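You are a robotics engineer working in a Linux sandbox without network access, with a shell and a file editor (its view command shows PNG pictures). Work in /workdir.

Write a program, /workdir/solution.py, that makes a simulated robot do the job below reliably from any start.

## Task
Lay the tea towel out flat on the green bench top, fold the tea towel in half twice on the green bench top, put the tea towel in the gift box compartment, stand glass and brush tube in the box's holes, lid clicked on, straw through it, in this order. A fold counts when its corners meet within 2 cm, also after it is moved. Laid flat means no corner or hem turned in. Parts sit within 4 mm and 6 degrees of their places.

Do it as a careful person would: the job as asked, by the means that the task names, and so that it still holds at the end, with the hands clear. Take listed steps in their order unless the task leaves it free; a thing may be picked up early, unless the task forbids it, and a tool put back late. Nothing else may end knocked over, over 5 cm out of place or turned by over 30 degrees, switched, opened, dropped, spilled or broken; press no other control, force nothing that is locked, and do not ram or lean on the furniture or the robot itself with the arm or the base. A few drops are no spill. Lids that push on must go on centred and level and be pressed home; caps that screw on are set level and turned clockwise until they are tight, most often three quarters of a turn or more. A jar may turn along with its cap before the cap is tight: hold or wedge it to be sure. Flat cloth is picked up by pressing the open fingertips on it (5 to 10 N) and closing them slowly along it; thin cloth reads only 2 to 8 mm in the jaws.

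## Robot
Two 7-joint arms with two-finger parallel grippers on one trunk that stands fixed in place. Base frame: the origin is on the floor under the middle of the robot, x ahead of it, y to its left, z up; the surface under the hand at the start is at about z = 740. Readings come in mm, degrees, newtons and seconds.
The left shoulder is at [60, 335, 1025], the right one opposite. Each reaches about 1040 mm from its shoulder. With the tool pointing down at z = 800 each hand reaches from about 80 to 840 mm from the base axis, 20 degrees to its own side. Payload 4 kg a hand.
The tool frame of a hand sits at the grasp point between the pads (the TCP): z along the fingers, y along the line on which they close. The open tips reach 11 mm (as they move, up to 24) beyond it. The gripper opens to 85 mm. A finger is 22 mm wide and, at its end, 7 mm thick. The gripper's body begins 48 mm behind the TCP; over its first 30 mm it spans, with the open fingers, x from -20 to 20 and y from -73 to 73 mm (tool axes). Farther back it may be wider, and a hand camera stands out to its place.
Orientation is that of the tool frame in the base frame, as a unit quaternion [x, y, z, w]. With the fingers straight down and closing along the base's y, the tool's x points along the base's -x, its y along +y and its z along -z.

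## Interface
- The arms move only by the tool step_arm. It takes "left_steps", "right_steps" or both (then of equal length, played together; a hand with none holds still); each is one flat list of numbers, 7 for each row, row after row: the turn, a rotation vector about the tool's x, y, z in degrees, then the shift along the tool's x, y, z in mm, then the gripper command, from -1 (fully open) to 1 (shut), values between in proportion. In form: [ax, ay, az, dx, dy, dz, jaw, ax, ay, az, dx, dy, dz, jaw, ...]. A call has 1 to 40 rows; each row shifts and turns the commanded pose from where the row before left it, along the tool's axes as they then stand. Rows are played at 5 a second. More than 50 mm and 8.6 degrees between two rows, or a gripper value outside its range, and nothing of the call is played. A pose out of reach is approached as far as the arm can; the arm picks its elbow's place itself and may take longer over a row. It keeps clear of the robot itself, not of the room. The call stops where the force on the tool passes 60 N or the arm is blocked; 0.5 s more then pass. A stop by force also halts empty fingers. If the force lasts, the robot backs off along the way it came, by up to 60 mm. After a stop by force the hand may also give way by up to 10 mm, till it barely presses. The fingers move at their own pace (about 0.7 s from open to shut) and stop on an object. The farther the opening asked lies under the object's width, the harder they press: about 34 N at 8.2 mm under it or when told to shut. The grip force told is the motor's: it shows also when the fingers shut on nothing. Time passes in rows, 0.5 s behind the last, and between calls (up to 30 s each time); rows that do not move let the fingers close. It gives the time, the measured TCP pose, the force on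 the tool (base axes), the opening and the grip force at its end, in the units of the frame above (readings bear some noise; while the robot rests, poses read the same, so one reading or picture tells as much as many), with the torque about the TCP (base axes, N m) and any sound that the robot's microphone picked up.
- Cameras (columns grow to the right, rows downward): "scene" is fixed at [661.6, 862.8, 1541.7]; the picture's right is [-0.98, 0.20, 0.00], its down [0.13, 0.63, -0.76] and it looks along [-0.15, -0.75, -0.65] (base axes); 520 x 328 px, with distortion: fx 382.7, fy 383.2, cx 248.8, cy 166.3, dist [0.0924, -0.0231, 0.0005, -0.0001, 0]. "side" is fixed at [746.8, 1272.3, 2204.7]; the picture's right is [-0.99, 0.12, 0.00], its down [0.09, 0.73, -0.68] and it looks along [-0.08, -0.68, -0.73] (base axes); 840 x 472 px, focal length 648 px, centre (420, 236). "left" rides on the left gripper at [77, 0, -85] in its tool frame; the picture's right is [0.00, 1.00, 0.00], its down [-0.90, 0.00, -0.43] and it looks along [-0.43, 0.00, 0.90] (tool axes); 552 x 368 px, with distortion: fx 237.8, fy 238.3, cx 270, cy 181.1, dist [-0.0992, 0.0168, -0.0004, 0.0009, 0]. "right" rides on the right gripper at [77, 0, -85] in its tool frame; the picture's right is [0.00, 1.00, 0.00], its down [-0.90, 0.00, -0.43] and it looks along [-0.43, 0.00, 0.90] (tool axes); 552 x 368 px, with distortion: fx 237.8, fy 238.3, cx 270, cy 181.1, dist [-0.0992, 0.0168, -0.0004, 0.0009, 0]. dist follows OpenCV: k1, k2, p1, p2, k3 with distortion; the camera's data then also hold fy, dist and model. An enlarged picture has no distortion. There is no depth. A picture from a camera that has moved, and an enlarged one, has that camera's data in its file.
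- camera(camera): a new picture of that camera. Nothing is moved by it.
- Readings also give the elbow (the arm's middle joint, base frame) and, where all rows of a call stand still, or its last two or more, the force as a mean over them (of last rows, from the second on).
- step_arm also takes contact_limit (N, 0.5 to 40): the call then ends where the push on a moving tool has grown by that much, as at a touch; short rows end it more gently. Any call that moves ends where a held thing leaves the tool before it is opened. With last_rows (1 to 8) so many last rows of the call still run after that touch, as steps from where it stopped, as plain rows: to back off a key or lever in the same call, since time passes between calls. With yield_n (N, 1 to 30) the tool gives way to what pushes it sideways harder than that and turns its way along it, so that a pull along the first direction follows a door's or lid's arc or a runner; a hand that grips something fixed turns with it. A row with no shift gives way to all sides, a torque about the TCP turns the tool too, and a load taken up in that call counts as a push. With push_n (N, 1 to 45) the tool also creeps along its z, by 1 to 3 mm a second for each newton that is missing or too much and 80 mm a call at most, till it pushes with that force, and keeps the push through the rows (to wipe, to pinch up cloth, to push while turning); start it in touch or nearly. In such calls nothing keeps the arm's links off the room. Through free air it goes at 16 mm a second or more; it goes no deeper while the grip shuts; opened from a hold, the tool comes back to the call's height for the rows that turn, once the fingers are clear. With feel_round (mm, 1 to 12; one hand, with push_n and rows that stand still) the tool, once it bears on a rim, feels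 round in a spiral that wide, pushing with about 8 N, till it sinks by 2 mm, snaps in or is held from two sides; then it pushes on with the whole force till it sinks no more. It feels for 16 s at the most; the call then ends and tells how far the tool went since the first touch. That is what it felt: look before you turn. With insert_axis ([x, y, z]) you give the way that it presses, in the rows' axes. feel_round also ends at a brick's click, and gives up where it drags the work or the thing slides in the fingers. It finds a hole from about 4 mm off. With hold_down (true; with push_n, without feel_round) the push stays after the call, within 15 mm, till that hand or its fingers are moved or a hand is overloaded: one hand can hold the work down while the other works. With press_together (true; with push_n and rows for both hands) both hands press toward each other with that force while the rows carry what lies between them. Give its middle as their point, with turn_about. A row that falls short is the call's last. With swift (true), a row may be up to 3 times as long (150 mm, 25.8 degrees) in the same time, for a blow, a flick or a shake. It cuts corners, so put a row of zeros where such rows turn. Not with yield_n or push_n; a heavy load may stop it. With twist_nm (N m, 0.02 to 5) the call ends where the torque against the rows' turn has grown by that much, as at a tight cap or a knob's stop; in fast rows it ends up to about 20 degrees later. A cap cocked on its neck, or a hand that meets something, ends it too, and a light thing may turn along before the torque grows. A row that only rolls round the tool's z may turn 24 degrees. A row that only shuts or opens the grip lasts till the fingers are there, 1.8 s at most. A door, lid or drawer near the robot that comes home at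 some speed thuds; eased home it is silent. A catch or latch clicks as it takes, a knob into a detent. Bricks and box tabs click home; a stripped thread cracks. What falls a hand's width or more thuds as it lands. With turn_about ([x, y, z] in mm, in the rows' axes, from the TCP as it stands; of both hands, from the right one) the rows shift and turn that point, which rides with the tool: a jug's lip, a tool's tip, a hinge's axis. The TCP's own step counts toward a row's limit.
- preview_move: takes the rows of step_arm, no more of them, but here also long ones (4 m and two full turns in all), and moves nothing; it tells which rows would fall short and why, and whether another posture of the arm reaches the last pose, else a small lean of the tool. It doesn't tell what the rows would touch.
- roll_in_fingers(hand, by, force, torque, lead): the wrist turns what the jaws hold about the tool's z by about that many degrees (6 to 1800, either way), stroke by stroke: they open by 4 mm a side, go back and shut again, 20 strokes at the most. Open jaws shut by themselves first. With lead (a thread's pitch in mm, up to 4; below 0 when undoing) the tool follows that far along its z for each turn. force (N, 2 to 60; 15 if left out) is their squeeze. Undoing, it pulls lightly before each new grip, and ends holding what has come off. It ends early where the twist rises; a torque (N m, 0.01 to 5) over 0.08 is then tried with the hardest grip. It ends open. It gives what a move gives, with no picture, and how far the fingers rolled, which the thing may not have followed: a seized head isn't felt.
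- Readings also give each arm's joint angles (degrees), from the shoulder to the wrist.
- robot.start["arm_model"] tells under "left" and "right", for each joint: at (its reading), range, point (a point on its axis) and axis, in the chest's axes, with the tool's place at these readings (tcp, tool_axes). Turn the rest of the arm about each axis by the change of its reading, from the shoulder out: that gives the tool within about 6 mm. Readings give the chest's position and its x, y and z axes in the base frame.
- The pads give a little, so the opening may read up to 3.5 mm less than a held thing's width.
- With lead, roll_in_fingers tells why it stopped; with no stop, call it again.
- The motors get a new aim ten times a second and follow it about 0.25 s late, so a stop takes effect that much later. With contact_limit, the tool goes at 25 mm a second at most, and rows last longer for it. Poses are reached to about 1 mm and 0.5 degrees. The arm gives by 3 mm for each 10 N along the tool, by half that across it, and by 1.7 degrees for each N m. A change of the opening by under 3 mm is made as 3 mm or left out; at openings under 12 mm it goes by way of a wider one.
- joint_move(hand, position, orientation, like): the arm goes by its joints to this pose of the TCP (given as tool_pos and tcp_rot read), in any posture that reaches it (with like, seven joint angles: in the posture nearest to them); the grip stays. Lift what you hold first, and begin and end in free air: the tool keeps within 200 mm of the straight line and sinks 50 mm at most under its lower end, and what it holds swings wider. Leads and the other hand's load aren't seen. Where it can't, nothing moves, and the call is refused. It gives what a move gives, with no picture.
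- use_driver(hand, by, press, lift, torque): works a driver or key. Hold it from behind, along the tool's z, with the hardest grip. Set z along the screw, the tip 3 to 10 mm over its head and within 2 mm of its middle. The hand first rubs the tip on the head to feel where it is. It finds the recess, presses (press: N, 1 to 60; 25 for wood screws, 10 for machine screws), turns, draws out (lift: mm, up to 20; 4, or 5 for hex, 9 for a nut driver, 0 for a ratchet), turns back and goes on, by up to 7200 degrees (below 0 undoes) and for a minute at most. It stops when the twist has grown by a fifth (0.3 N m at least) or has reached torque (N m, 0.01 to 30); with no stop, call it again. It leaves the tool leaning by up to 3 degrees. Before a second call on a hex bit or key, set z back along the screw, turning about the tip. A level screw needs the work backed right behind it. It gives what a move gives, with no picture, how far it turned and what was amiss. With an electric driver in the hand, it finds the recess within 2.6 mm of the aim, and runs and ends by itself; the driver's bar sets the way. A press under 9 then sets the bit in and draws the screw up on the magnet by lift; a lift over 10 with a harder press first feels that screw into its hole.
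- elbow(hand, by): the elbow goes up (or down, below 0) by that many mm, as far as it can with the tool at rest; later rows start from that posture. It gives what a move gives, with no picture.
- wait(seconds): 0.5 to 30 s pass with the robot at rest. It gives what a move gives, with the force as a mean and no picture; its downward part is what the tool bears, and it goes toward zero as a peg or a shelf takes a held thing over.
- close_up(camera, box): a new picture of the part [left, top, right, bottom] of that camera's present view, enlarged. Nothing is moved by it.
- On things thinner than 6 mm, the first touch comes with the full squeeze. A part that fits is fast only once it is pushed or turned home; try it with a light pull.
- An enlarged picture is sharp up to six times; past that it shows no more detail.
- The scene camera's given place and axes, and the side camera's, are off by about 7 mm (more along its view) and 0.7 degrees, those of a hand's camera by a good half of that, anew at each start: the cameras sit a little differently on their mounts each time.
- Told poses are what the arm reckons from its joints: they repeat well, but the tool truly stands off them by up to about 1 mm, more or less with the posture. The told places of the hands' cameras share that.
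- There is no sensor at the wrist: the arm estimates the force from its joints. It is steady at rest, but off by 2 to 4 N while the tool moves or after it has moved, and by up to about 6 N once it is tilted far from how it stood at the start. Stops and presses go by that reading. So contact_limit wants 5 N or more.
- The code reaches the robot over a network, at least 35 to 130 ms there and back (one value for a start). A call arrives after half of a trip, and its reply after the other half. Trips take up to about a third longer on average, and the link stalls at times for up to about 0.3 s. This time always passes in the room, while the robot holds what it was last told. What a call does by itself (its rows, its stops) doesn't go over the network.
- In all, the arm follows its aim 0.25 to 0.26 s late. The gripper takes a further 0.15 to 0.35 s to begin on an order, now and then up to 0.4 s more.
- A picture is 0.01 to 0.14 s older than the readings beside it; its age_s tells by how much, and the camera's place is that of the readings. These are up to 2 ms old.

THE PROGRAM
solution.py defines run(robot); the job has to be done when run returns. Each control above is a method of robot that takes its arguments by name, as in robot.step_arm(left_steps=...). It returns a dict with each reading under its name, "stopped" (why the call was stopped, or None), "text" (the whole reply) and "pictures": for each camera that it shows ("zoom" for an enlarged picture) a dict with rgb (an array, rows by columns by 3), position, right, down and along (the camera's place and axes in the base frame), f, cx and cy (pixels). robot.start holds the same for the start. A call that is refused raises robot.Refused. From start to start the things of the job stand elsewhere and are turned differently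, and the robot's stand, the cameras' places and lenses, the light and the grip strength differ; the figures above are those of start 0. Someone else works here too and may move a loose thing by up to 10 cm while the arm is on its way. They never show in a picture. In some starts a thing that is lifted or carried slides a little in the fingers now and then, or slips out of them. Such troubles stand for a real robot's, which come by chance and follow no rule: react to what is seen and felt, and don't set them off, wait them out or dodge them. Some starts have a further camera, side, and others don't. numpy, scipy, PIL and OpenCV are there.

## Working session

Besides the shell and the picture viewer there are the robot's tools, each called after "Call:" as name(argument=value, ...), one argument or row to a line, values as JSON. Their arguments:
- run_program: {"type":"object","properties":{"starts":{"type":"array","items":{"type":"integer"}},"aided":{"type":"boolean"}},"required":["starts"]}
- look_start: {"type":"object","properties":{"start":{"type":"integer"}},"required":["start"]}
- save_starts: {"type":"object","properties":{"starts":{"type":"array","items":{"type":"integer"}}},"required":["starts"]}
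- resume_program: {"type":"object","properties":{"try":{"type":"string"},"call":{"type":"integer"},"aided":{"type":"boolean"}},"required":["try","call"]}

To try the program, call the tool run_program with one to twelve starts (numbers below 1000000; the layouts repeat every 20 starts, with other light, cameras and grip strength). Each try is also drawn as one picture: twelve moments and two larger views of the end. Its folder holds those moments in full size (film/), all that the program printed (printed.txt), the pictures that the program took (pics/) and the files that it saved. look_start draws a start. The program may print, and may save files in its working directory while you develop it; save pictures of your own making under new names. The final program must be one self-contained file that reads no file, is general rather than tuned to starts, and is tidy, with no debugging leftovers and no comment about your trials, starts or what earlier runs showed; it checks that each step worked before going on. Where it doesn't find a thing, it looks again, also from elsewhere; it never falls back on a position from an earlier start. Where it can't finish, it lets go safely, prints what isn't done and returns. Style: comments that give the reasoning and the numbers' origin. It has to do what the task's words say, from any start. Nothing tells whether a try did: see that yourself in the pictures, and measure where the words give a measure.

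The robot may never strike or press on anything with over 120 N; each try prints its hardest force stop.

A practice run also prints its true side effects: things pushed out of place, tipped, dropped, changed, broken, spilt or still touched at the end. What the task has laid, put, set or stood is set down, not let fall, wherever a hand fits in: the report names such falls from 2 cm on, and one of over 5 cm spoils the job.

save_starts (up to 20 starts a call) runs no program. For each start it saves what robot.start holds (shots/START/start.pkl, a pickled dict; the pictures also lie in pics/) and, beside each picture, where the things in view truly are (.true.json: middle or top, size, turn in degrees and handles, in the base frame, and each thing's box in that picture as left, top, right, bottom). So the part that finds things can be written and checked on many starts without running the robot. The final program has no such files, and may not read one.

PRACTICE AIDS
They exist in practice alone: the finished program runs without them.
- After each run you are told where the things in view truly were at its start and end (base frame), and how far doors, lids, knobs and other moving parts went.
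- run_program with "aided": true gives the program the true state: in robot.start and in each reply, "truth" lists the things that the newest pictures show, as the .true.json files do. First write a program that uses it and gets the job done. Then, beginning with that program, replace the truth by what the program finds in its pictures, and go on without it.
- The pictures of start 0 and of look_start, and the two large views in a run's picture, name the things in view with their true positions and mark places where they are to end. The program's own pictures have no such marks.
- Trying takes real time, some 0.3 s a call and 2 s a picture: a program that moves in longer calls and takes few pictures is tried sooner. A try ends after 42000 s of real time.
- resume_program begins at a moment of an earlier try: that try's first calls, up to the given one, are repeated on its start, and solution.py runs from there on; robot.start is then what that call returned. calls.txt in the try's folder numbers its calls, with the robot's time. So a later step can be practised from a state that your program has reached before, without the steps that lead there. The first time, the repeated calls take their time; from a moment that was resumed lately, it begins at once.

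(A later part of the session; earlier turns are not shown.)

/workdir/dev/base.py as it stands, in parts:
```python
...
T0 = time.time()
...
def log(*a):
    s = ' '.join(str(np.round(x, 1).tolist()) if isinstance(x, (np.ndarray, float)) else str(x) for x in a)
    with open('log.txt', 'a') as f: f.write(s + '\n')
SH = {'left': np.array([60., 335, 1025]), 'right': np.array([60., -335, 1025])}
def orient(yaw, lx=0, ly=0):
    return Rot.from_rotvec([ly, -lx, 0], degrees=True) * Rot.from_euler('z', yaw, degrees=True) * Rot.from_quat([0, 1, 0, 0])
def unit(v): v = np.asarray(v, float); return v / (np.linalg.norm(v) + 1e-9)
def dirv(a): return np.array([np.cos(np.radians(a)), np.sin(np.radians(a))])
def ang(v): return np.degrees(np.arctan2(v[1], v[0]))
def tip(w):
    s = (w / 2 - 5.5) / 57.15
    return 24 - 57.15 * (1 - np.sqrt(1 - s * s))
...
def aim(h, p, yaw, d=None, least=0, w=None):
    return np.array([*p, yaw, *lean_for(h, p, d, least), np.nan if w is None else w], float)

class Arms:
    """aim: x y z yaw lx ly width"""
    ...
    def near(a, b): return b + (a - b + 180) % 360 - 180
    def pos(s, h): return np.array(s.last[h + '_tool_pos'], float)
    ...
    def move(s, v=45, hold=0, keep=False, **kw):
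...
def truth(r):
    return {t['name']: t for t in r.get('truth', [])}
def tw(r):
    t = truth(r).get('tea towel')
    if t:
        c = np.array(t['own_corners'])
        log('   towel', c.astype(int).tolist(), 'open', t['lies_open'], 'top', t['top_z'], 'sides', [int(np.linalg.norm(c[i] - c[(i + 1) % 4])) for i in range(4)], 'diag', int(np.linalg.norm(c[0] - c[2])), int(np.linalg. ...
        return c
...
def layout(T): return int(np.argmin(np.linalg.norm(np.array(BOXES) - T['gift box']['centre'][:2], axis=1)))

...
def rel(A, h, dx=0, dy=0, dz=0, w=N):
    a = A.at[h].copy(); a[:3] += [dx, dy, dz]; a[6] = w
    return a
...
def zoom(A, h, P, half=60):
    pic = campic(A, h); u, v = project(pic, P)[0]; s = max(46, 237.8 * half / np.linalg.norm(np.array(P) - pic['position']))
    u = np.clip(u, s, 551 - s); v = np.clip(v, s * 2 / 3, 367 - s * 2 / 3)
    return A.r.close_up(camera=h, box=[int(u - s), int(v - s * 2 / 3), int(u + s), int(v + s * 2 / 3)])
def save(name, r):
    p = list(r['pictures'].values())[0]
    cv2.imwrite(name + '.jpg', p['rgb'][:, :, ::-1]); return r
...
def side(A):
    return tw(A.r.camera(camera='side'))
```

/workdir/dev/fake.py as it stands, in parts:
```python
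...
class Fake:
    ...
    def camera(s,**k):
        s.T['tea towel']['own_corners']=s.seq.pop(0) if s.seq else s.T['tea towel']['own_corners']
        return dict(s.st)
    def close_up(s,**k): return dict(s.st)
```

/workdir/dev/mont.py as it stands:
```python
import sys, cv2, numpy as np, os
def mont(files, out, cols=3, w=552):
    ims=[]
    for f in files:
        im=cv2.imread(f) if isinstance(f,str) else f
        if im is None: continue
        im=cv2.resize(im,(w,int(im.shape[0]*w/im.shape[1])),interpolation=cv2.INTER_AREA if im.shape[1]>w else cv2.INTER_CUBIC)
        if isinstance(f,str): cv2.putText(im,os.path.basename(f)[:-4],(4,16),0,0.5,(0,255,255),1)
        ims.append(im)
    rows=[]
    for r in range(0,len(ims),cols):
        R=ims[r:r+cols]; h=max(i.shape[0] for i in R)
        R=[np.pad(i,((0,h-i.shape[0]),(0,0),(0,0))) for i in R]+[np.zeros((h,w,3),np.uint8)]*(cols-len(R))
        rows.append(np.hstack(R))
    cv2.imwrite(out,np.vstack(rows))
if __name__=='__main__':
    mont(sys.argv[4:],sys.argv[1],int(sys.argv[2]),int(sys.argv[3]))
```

```bash
cd /workdir; R=$(ls -d runs/* | tail -1); echo $R; cut -c1-110 $R/log.txt | sed 's/ q .*//' | paste -sd' ' | sed 's/  */ /g; s/V[0-9]/\n&/g; s/left \[[0-9., ]*, \(7[0-9.]*\)\]/z\1/g'; python3 dev/mont.py v/m.png 8 240 $R/v*.jpg $R/a*.jpg
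```

```text
runs/005_start8
{'left': array([ 3.96000000e+02, 4.44400000e+02, 1.08040000e+03, 1.79764941e+02, -2.55418709e+01, 2.83546998e-01, 8.51000000e+01]), 'right': array([ 3.79500000e+02, 1.30300000e+02, 1.62080923e-01, 2.29251660e-04, 3.96000000e+01])} towel [[513, 651, 741], [326, 640, 744], [301, 228, 760], [480, 220, 746]] open 0.8 top 760.0 sides [187, 4 
V0 24 10 2.2 pressed t 82.3 real 779 z765.8 F [0.0, -1.6, 8.7] w 24.4 0.2 closed t 84.4 real 805 z765.6 F [-3.1, -1.5, 8.8] w 0.0 22.4 STOP stopped in row 3 (left hand): the held thing left the tool; the commanded pose is now the measured one lifted t 85.5 real 817 z787.5 F [0.1, -1.2, 0.2] w 0.0 22.4 released t 88.7 real 838 left [501.6, 636.9, 837.9] F [0.2, 1.2, -0.8] w 34.1 0.0 towel [[520, 648, 741], [332, 645, 743], [300, 228, 760], [480, 220, 746]] open 0.8 top 760.0 sides [188, 4 
V1 40 18 2.2 pressed t 91.7 real 858 z763.5 F [-0.6, -0.6, 9.3] w 40.0 0.7 closed t 93.2 real 877 z765.3 F [-0.5, 1.5, 8.3] w 2.4 27.9 lifted t 94.5 real 898 z791.7 F [-1.2, 0.8, -2.7] w 2.4 27.6 released t 97.9 real 937 left [489.1, 520.4, 839.4] F [1.0, -2.4, 0.5] w 50.4 0.0 towel [[541, 638, 741], [352, 648, 743], [300, 236, 761], [486, 226, 745]] open 0.8 top 761.0 sides [189, 4 
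V2 40 10 2.2 pressed t 100.8 real 961 z763.5 F [-2.0, -1.0, 11.6] w 40.7 1.5 closed t 102.4 real 982 z765.4 F [-0.8, -0.4, 8.4] w 0.0 17.6 STOP stopped in row 3 (left hand): the held thing left the tool; the commanded pose is now the measured one lifted t 103.7 real 999 z791.8 F [-0.8, 1.7, -2.7] w 0.0 16.9 released t 107.1 real 1034 left [497.7, 391.2, 838.3] F [0.2, -1.3, -2.1] w 49.9 0.0 towel [[552, 622, 741], [362, 646, 743], [306, 237, 762], [496, 234, 744]] open 0.8 top 765.0 sides [191, 4 
V3 30 22 2.2 pressed t 110.5 real 1057 z765.2 F [0.5, 0.0, 8.0] w 29.9 0.3 closed t 112.5 real 1082 z765.7 F [-1.9, 0.8, 8.7] w 0.0 21.9 STOP stopped in row 3 (left hand): the held thing left the tool; the commanded pose is now the measured one lifted t 113.6 real 1094 z787.2 F [-0.3, -1.1, -0.3] w 0.0 21.7 released t 116.8 real 1116 left [527.8, 609.6, 838.0] F [-0.5, -2.1, -1.6] w 40.0 0.1 towel [[558, 619, 741], [375, 651, 743], [306, 237, 762], [496, 234, 744]] open 0.8 top 765.0 sides [185, 4 
V4 18 7 2.2 pressed t 119.7 real 1136 z765.8 F [-0.7, 0.0, 10.5] w 18.0 0.8 closed t 121.9 real 1163 z765.5 F [-1.0, 0.4, 8.7] w 0.0 23.0 lifted t 123.3 real 1178 z791.9 F [0.1, 1.1, 0.4] w 0.0 22.7 released t 126.7 real 1203 left [530.6, 492.2, 838.6] F [-1.0, -0.3, 0.2] w 27.9 0.0 towel [[559, 621, 741], [375, 651, 743], [306, 237, 762], [496, 234, 744]] open 0.8 top 765.0 sides [186, 4 
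V5 30 13 1.0 pressed t 129.6 real 1224 z765.3 F [0.0, 2.3, 7.9] w 31.2 0.8 closed t 131.7 real 1252 z765.4 F [0.6, 0.1, 3.4] w 0.0 21.3 lifted t 133.1 real 1269 z793.1 F [1.5, 0.2, -1.2] w 0.0 20.6 released t 136.6 real 1290 left [505.3, 376.2, 839.2] F [0.8, -0.6, 1.5] w 40.0 0.1 towel [[559, 621, 741], [375, 651, 743], [312, 238, 762], [501, 232, 744]] open 0.8 top 764.0 sides [186, 4 
V6 60 2 2.2 pressed t 140.1 real 1312 z759.9 F [1.6, -1.1, 8.9] w 60.7 1.9 closed t 141.7 real 1332 z765.8 F [-0.5, 2.6, 6.1] w 1.5 28.2 lifted t 143.0 real 1347 z792.3 F [-0.6, -0.3, 0.2] w 1.5 28.0 released t 146.8 real 1382 left [555.1, 604.8, 838.1] F [-1.9, 0.9, -0.7] w 70.8 0.1 towel [[569, 617, 756], [402, 656, 743], [309, 243, 762], [501, 231, 744]] open 0.8 top 764.0 sides [171, 4 
V7 30 13 3.5 pressed t 149.7 real 1399 z765.0 F [-0.8, -0.1, 11.4] w 30.8 0.3 closed t 152.7 real 1431 z765.5 F [0.2, -3.8, 9.3] w 1.5 27.2 lifted t 154.0 real 1446 z790.9 F [0.3, -0.5, -1.8] w 1.5 26.6 released t 157.5 real 1480 left [533.6, 491.9, 838.7] F [-0.2, -0.3, 0.3] w 39.6 0.2 towel [[594, 599, 754], [422, 653, 743], [312, 249, 761], [501, 230, 744]] open 0.8 top 763.0 sides [180, 4 towel [[594, 599, 754], [422, 653, 743], [312, 249, 761], [501, 230, 744]] open 0.8 top 763.0 sides [180, 4
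```

View /workdir/v/m.png

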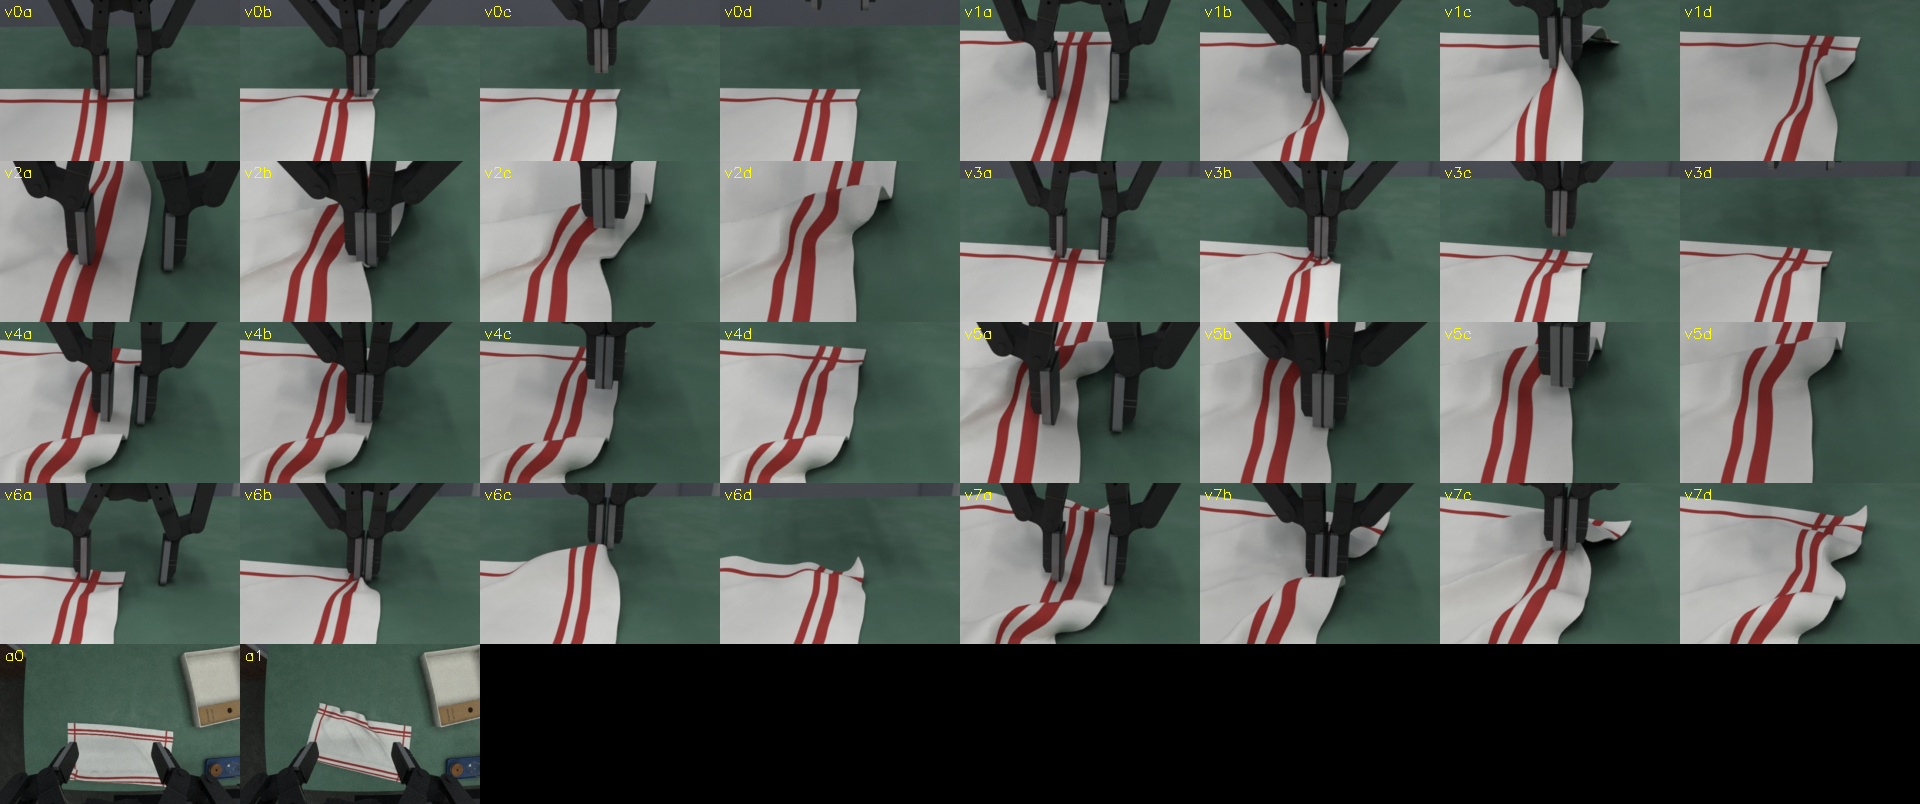

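```bash
cd /workdir; R=runs/005_start8; python3 dev/mont.py v/m.png 3 552 $R/a0.jpg $R/v1b.jpg $R/v1c.jpg $R/v6b.jpg $R/v6c.jpg $R/v6d.jpg
```

```text
(no output)
```

View /workdir/v/m.png

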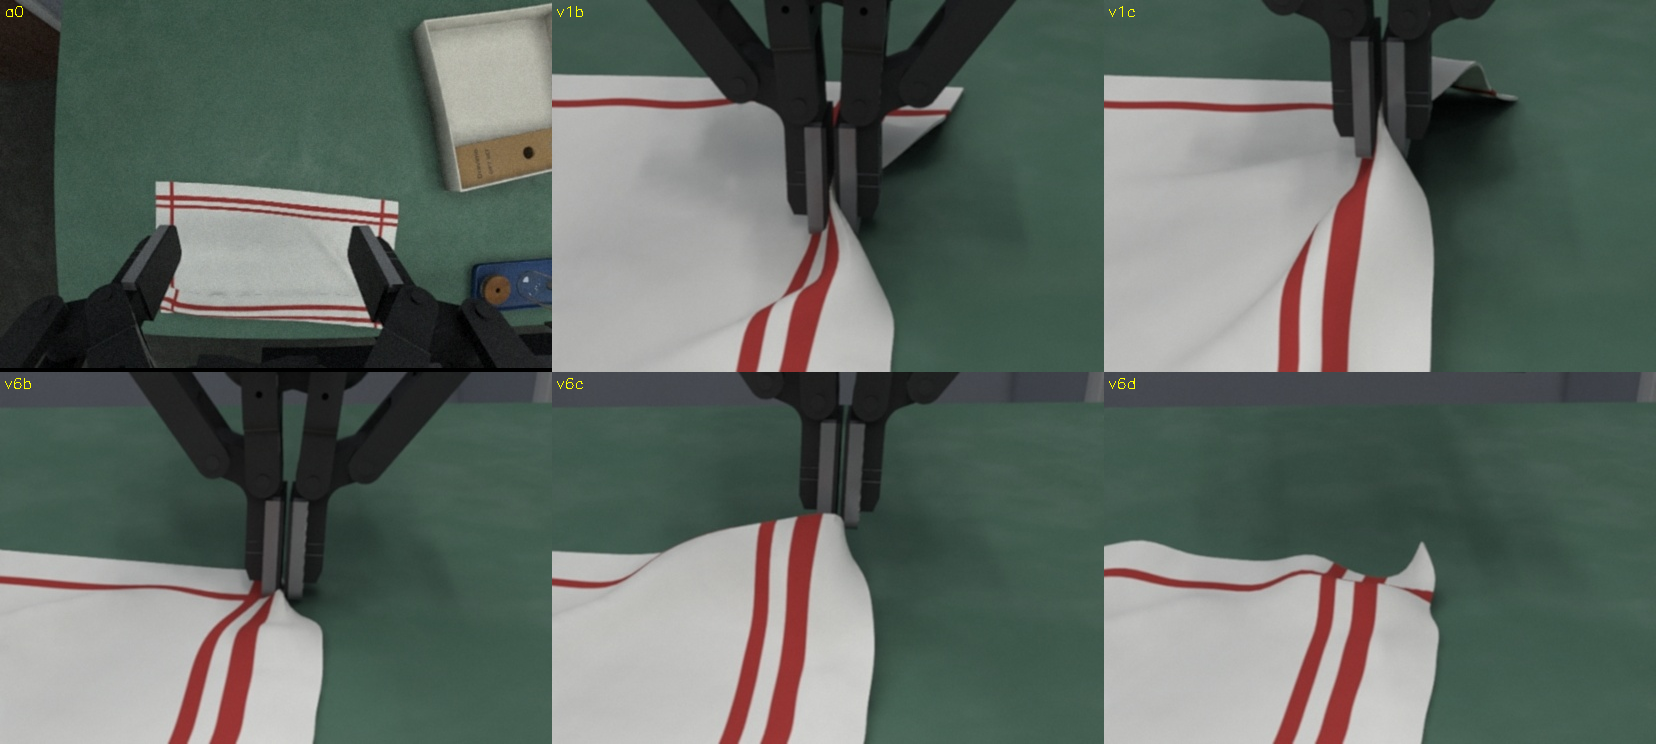

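```bash
cd /workdir; cat > /tmp/c.py <<'E'
import sys; sys.path.insert(0,'dev')
from mont import *; import glob, json
def crop(f,P,half):
    j=json.load(open(f[:-4]+'.json')); d=np.array(P)-j['position']; z=d@j['along']
    u=j['cx']+j['f']*(d@j['right'])/z; v=j['cy']+j['f']*(d@j['down'])/z; s=int(j['f']*half/z)
    im=np.pad(cv2.imread(f),((300,300),(300,300),(0,0))); u=int(u)+300; v=int(v)+300
    return im[v-s:v+s,u-s:u+s]
ims=[]
for i in (1,8,3,4,9,10):
    S=sorted(glob.glob(f'runs/004_start{i}/pics/*side.png')); L=sorted(glob.glob(f'runs/004_start{i}/pics/*left.png'))
    ims+=[crop(S[1],[430,500,750],300),crop(S[2],[610,480,920],300),cv2.imread(L[2])[:200,130:470]]
mont(ims,'v/m.png',6,310)
E
python3 /tmp/c.py; for i in 1 3 4 5 7 9 10; do grep -A3 -E '^(diag t|laid t)' runs/004_start$i/log.txt | grep towel | uniq | cut -c1-160;  grep -A2 -m1 -E '^top t' runs/004_start$i/log.txt | grep towel | cut -c1-160; echo; done
```

```text
   towel [[425, 806, 782], [370, 535, 756], [395, 302, 741], [401, 499, 741]] open 0.4 top 796.0 sides [277, 234, 197, 310] diag 506 49
   towel [[611, 760, 1025], [593, 599, 788], [613, 239, 1019], [613, 420, 790]] open 0.2 top 1036.0 sides [287, 428, 291, 413] diag 521 180
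   towel [[279, 751, 743], [525, 589, 746], [311, 236, 772], [513, 413, 757]] open 0.6 top 772.0 sides [294, 413, 268, 411] diag 516 176

   towel [[421, 829, 768], [439, 650, 741], [410, 360, 754], [328, 482, 741]] open 0.4 top 801.0 sides [181, 291, 147, 360] diag 469 201
   towel [[421, 829, 767], [439, 650, 741], [410, 360, 754], [328, 482, 741]] open 0.4 top 800.0 sides [181, 291, 147, 360] diag 469 201
   towel [[616, 797, 1007], [623, 630, 789], [613, 283, 1020], [635, 462, 792]] open 0.2 top 1036.0 sides [274, 416, 290, 398] diag 514 168
   towel [[292, 798, 752], [523, 628, 746], [310, 277, 775], [516, 458, 742]] open 0.6 top 779.0 sides [286, 411, 276, 407] diag 521 170

   towel [[469, 821, 794], [477, 615, 741], [436, 320, 741], [435, 487, 743]] open 0.4 top 804.0 sides [212, 297, 167, 339] diag 504 134
   towel [[658, 774, 1037], [645, 612, 808], [664, 257, 1019], [656, 434, 792]] open 0.2 top 1044.0 sides [280, 413, 287, 419] diag 517 179
   towel [[317, 768, 741], [563, 613, 741], [361, 253, 771], [569, 436, 748]] open 0.6 top 771.0 sides [290, 413, 277, 416] diag 517 177

   towel [[418, 813, 782], [423, 534, 742], [377, 314, 741], [454, 500, 741]] open 0.4 top 808.0 sides [281, 224, 201, 317] diag 502 46
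   towel [[611, 763, 1024], [618, 600, 794], [614, 230, 1013], [602, 422, 803]] open 0.2 top 1045.0 sides [281, 429, 284, 406] diag 533 178
   towel [[276, 752, 742], [519, 594, 744], [309, 227, 769], [499, 425, 751]] open 0.6 top 769.0 sides [289, 423, 275, 395] diag 526 170

   towel [[421, 807, 777], [387, 597, 741], [428, 336, 741], [438, 496, 741]] open 0.4 top 796.0 sides [215, 264, 160, 313] diag 472 113
   towel [[611, 755, 1023], [615, 596, 796], [642, 224, 924], [610, 352, 888]] open 0.2 top 1032.0 sides [277, 394, 136, 425] diag 541 260
   towel [[223, 629, 745], [509, 587, 746], [377, 182, 741], [393, 352, 742]] open 0.7 top 776.0 sides [289, 425, 170, 325] diag 472 262

   towel [[418, 802, 778], [486, 569, 744], [440, 310, 741], [387, 517, 741]] open 0.4 top 802.0 sides [245, 263, 213, 289] diag 493 111
   towel [[611, 757, 1023], [590, 597, 792], [633, 236, 961], [635, 395, 854]] open 0.1 top 1040.0 sides [281, 400, 191, 400] diag 525 216
   towel [[268, 730, 743], [527, 589, 743], [347, 213, 741], [462, 375, 753]] open 0.6 top 768.0 sides [294, 416, 199, 404] diag 523 223

   towel [[419, 817, 766], [399, 533, 743], [412, 329, 741], [429, 496, 741]] open 0.4 top 804.0 sides [285, 204, 167, 322] diag 488 47
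   towel [[614, 772, 1010], [595, 612, 809], [614, 232, 1016], [623, 439, 816]] open 0.1 top 1040.0 sides [257, 433, 287, 385] diag 540 175
   towel [[260, 756, 748], [500, 600, 746], [310, 229, 771], [497, 432, 748]] open 0.6 top 771.0 sides [286, 417, 276, 401] diag 529 168
```

View /workdir/v/m.png

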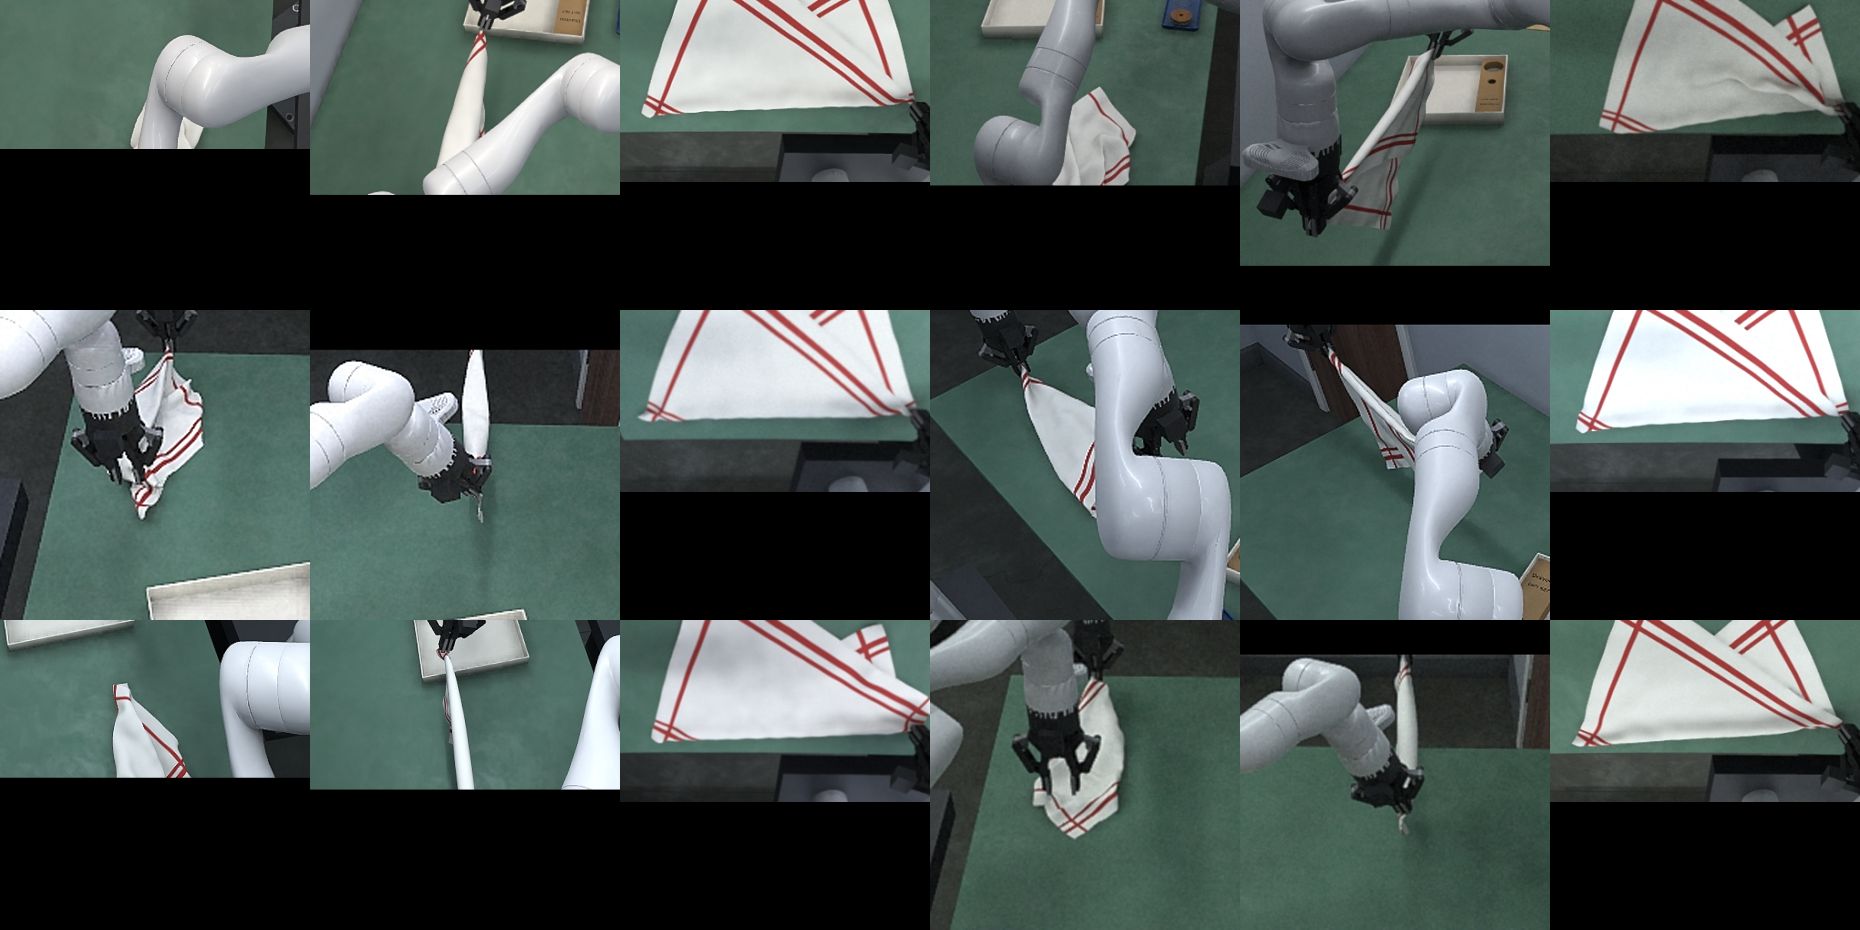

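```bash
cd /workdir; cat > dev/exp4.py <<'E'
class Lost(Exception): pass
CFG = {}
def mv(A, **kw):
    r = A.move(**kw)
    if r['stopped']: raise Lost(r['stopped'])
    return r
def low_aim(h, g, yaw, d, w, dz=0):
    a = aim(h, [*g, 765], yaw, d, w=w)
    z = orient(*a[3:6]).apply([0, 0, 1]); t = np.radians(np.linalg.norm(a[4:6]))
    a[:3] = np.array([*g, 740 + dz + 11 * np.sin(t)]) - tip(w) * z
    a[:2] += unit(a[4:6]) * 6 * np.sin(t)
    return a
def pinch(A, spots, w, tag):
    """spots: hand -> (xy, yaw, lean dir)"""
    press = CFG['press']; step = CFG['step']
    L = lambda h, ww, dz: low_aim(h, *spots[h], ww, dz)
    A.move(**{h: L(h, w, 60) for h in spots})
    A.move(v=[30, 5], keep=True, **{h: [L(h, w, 8), L(h, w, -press)] for h in spots}); f0 = {h: A.last[h + '_wrist_force'][2] for h in spots}; t0 = A.last['time_s']
    ws = list(np.linspace(w, 12, int(round((w - 12) / step)) + 1))[1:]
    P = {}
    for h in spots:
        x = orient(*L(h, w, 0)[3:6]).apply([1, 0, 0]); x[2] = 0
        P[h] = [L(h, ww, -press) + np.r_[x * CFG['wig'] * (-1) ** i, 0, 0, 0, 0] for i, ww in enumerate(ws)] + [L(h, 0, -press + CFG['ease'])]
    A.move(keep=True, hold=2, **P); r1 = A.last
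    r2 = A.move(v=12, **{h: L(h, 0, 22) for h in spots})
    ok = {h: r2[h + '_gripper_width'] > 0.8 for h in spots}
    for h in spots: log('PINCH', tag, h, 'OK' if ok[h] else 'MISS', 'W', w, 'lean', int(np.linalg.norm(A.at[h][4:6])), 'F', f0[h], r1[h + '_wrist_force'][2], 'w', r1[h + '_gripper_width'], r1[h + '_grasp_force'], '->', r2[h + '_gripper_width'], r2[h + '_grasp_force'], 'dt', round(r1['time_s'] - t0, 1))
    return ok
def grab(A, find, hands, tag):
    todo = list(hands)
    for k in range(3):
        spots = find(k)
        ok = pinch(A, {h: spots[h] for h in todo}, min(80, CFG['W'] + 10 * k), tag)
        todo = [h for h in todo if not ok[h]]
        if not todo: return
    raise Lost('no grip ' + tag)
def release(A, hs, w=45, dz=None):
    if dz is not None:
        def lowered(h, ww):
            a = A.at[h].copy(); z = orient(*a[3:6]).apply([0, 0, 1]); t = np.radians(np.linalg.norm(a[4:6]))
            a[2] = 740 + dz + 11 * np.sin(t) - tip(ww) * z[2]; a[6] = ww; return a
        A.move(v=8, keep=True, **{h: lowered(h, 0) for h in hs})
        A.move(hold=1, keep=True, **{h: lowered(h, w) for h in hs})
    else:
        A.move(hold=1, **{h: rel(A, h, w=w) for h in hs})
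    A.move(v=[15, 45], **{h: [rel(A, h, dz=30), rel(A, h, dz=90)] for h in hs})
def view_aim(h, c, z, yaw=180, w=85):
    d = -dirv(yaw); R = orient(yaw, *(10 * d))
    return np.array([*(np.array([c[0], c[1], z]) - R.apply([77, 0, -85])), yaw, *(10 * d), w])
NV = [0]
def top(A, c, z, tag, **other):
    A.move(left=view_aim('left', c, z), **other)
    r = A.r.close_up(camera='left', box=[100, 0, 440, 226]); NV[0] += 1
    log(tag, 't', r['time_s'], 'real %.0f' % (time.time() - T0))
    return tw(save(f's{NV[0]:02d}_{tag}', r))
def now(A): return np.array(truth(A.r.camera(camera='side'))['tea towel']['own_corners'])
def hands(A, tag): log(tag, [(A.last[h + '_gripper_width'], A.last[h + '_grasp_force'], A.last[h + '_wrist_force'][1]) for h in SH])

def run(robot):
    try: work(robot)
    except Lost as e: log('LOST', e)
def work(robot):
    A = Arms(robot); T = truth(robot.start); L = layout(T)
    CFG.update(W=[50, 64][L % 2], step=[9, 5, 60][L % 3], wig=[0, 0.7, 0][L % 3], press=2.6, ease=[0, 2][(L // 2) % 2], ins=[18, 25][(L // 6) % 2], rel=[6, -1][(L // 3) % 2])
    log('layout', L, CFG)
    b = T['gift box']; a = np.radians(b['yaw'])
    y0 = max(230, b['centre'][1] + 150 * abs(np.sin(a)) + 145 * abs(np.cos(a)) + 30); xe = T['green bench top']['top'][0] - 400
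    m = np.array(T['tea towel']['centre'])
    c = top(A, m, 1100, 'heap', right=aim('right', [400, -20, 1050], -90, w=85))
    def f(k):
        cc = now(A) if k else c
        d = unit((cc[0] - m)[:2]); return {'left': (cc[0, :2] - (CFG['ins'] + 5 * k) * d, A.near(ang(d) + 180, 200), None)}
    grab(A, f, ['left'], 'first')
    x1 = xe + 150
    mv(A, left=[rel(A, 'left', dz=100), aim('left', [x1, y0 + 40, 1290], 270, least=30)], hold=2)
    mv(A, left=aim('left', [x1, min(y0 + 550, 820), 790], 270), right=view_aim('right', [x1, y0 + 90], 1030, -90))
    c = tw(save('r_tip', robot.camera(camera='right')))
    def f(k):
        cc = now(A) if k else c
        d = unit((cc[2] - cc[0])[:2]); return {'right': (cc[2, :2] - (CFG['ins'] + 5 * k) * d, -90, [0, 1])}
    grab(A, f, ['right'], 'tip')
    D = np.linalg.norm(A.pos('left')[:2] - A.pos('right')[:2]) + 12; log('D', D)
    ya = y0 + 15
    mv(A, right=[rel(A, 'right', dz=70), aim('right', [xe + 380, ya, 1030], -90, [0, 1])], left=[rel(A, 'left', dz=60), aim('left', [xe + 380, ya + D, 1030], 270)], hold=2); hands(A, 'diag')
    mv(A, v=35, right=aim('right', [xe + 80, ya, 780], -90, [0, 1]), left=aim('left', [xe + 80, ya + D, 780], 270))
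    release(A, ['left'])
    c = top(A, [xe + 200, ya + 270], 1170, 'diag')
    def f(k):
        cc = now(A) if k else c
        d = unit(unit((cc[1] - cc[0])[:2]) + unit((cc[1] - cc[2])[:2])); return {'left': (cc[1, :2] - (CFG['ins'] + 5 * k) * d, A.near(ang(d) + 180, 200), None)}
    grab(A, f, ['left'], 'third')
    D = np.linalg.norm(A.pos('left')[:2] - A.pos('right')[:2]) - 3; log('D', D)
    yl = A.near(225, A.at['left'][3])
    mv(A, right=[rel(A, 'right', dz=120), aim('right', [xe + 40, ya, 1070], -90, [0, 1], least=20)], left=[rel(A, 'left', dz=120), aim('left', [xe + 40, ya + D, 1070], yl)], hold=3); hands(A, 'curtain'); now(A)
    mv(A, v=25, right=aim('right', [xe + 385, ya, 778], -90, [0, 1]), left=aim('left', [xe + 385, ya + D, 772], yl)); hands(A, 'laid')
    release(A, ['left', 'right'])
    away = aim('right', [xe + 150, y0 - 150, 1000], -135, w=85)
    c = top(A, [xe + 250, ya + 200], 1170, 'pass1', right=away)
    # second pass: near corners
    def f(k):
        cc = now(A) if k else c; o = np.argsort(cc[:, 0])[:2]; o = o[np.argsort(cc[o, 1])]; u = unit((cc[o[1]] - cc[o[0]])[:2]); n = np.array([u[1], -u[0]]); i = CFG['ins'] + 5 * k
        return {'right': (cc[o[0], :2] + i * unit(u + n), A.near(ang(u + n) + 180, -135), u + n), 'left': (cc[o[1], :2] + i * unit(n - u), A.near(ang(n - u) + 180, 135), None)}
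    grab(A, f, ['left', 'right'], 'near')
    D = np.linalg.norm(A.pos('left')[:2] - A.pos('right')[:2]) - 3; log('D', D)
    mv(A, right=aim('right', [xe + 400, ya, 1070], -135), left=aim('left', [xe + 400, ya + D, 1070], 135), hold=3); hands(A, 'curtain2')
    mv(A, v=25, right=aim('right', [xe + 55, ya, 772], -135), left=aim('left', [xe + 55, ya + D, 772], 135)); hands(A, 'laid')
    release(A, ['left', 'right'], dz=CFG['rel'])
    c = top(A, [xe + 190, ya + 200], 1170, 'pass2', right=away)
    # fold 1: lift at the middle line
    o = np.argsort(c[:, 0]); far = c[o[2:], :2]; far = far[np.argsort(far[:, 1])]; u = unit(far[1] - far[0]); n = np.array([u[1], -u[0]])
    spots = {'right': (far[0] - 145 * n + 18 * u, -180 + ang(u), u), 'left': (far[1] - 145 * n - 18 * u, 180 + ang(u), None)}
    grab(A, lambda k: spots, ['left', 'right'], 'fold1')
    D = np.linalg.norm(A.pos('left')[:2] - A.pos('right')[:2]) - 2; x = xe + 290
    mv(A, v=25, right=aim('right', [x, ya, 915], -90, [0, 1]), left=aim('left', [x, ya + D, 915], 270), hold=2); hands(A, 'hang1')
    mv(A, v=20, right=aim('right', [x - 200, ya, 774], -90, [0, 1]), left=aim('left', [x - 200, ya + D, 774], 270))
    release(A, ['left', 'right'])
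    c = top(A, [xe + 160, ya + 200], 1130, 'fold1', right=aim('right', [400, -150, 1050], -90, w=85))
    log('FOLD1', np.linalg.norm(c[0] - c[1]), np.linalg.norm(c[2] - c[3]))
    # fold 2
    o = np.argsort(c[:, 1]); r0 = c[o[:2], :2].mean(0); l0 = c[o[2:], :2].mean(0); u = unit(l0 - r0); n = np.array([u[1], -u[0]])
    g = (r0 + l0) / 2 - 62 * n
    grab(A, lambda k: {'left': (g, 90 + ang(u), None)}, ['left'], 'fold2')
    mv(A, v=25, left=aim('left', [g[0], g[1] - 100, 985], 180), hold=2); hands(A, 'hang2')
    save('z_hang2', zoom(A, 'left', A.pos('left') - [0, 0, 50], 150)); now(A)
    mv(A, v=20, left=aim('left', [g[0], g[1] + 150, 776], 180))
    release(A, ['left'])
    c = top(A, [g[0], g[1] + 50], 1030, 'fold2')
    log('FOLD2', [int(np.linalg.norm(c[i] - c[j])) for i in range(4) for j in range(i)])
    g = np.array([g[0], g[1] + 140])
    grab(A, lambda k: {'left': (g, 180, None)}, ['left'], 'carry')
    mv(A, v=25, left=aim('left', [g[0] + 100, g[1] - 250, 985], 180), hold=2); hands(A, 'hang3')
    mv(A, v=20, left=aim('left', [g[0] + 100, g[1], 776], 180))
    release(A, ['left'])
    c = top(A, [g[0] + 100, g[1] - 100], 1030, 'again')
    log('AGAIN', [int(np.linalg.norm(c[i] - c[j])) for i in range(4) for j in range(i)])
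E
cat dev/base.py dev/exp4.py > solution.py
cd /tmp && rm -f log.txt && python3 -c "
import sys; sys.path.insert(0,'/workdir/dev')
from fake import *
import solution
F=Fake(2); z=741
a=[[380,820,z],[500,560,z],[380,340,z],[350,450,z]]
F.seq=[F.T['tea towel']['own_corners'],a,[[310,820,z],[530,660,z],[310,320,z],[530,490,z]],a,[[620,740,z],[330,740,z],[330,315,z],[620,315,z]],[[560,740,z],[280,740,z],[280,315,z],[560,315,z]],[[465,740,z],[465,740,z],[465,315,z],[465,315,z]],a,[[400,415,z]]*4]
F.close_up=F.camera; F.st['left_gripper_width']=F.st['right_gripper_width']=2
solution.save=lambda n,r:r; solution.zoom=lambda *a:None
solution.run(F)
"; tail -3 log.txt
```

```text
again t 123.0 real 3
   towel [[400, 415, 741], [400, 415, 741], [400, 415, 741], [400, 415, 741]] open 0.2 top 810.0 sides [0, 0, 0, 0] diag 0 0
AGAIN [0, 0, 0, 0, 0, 0]
```

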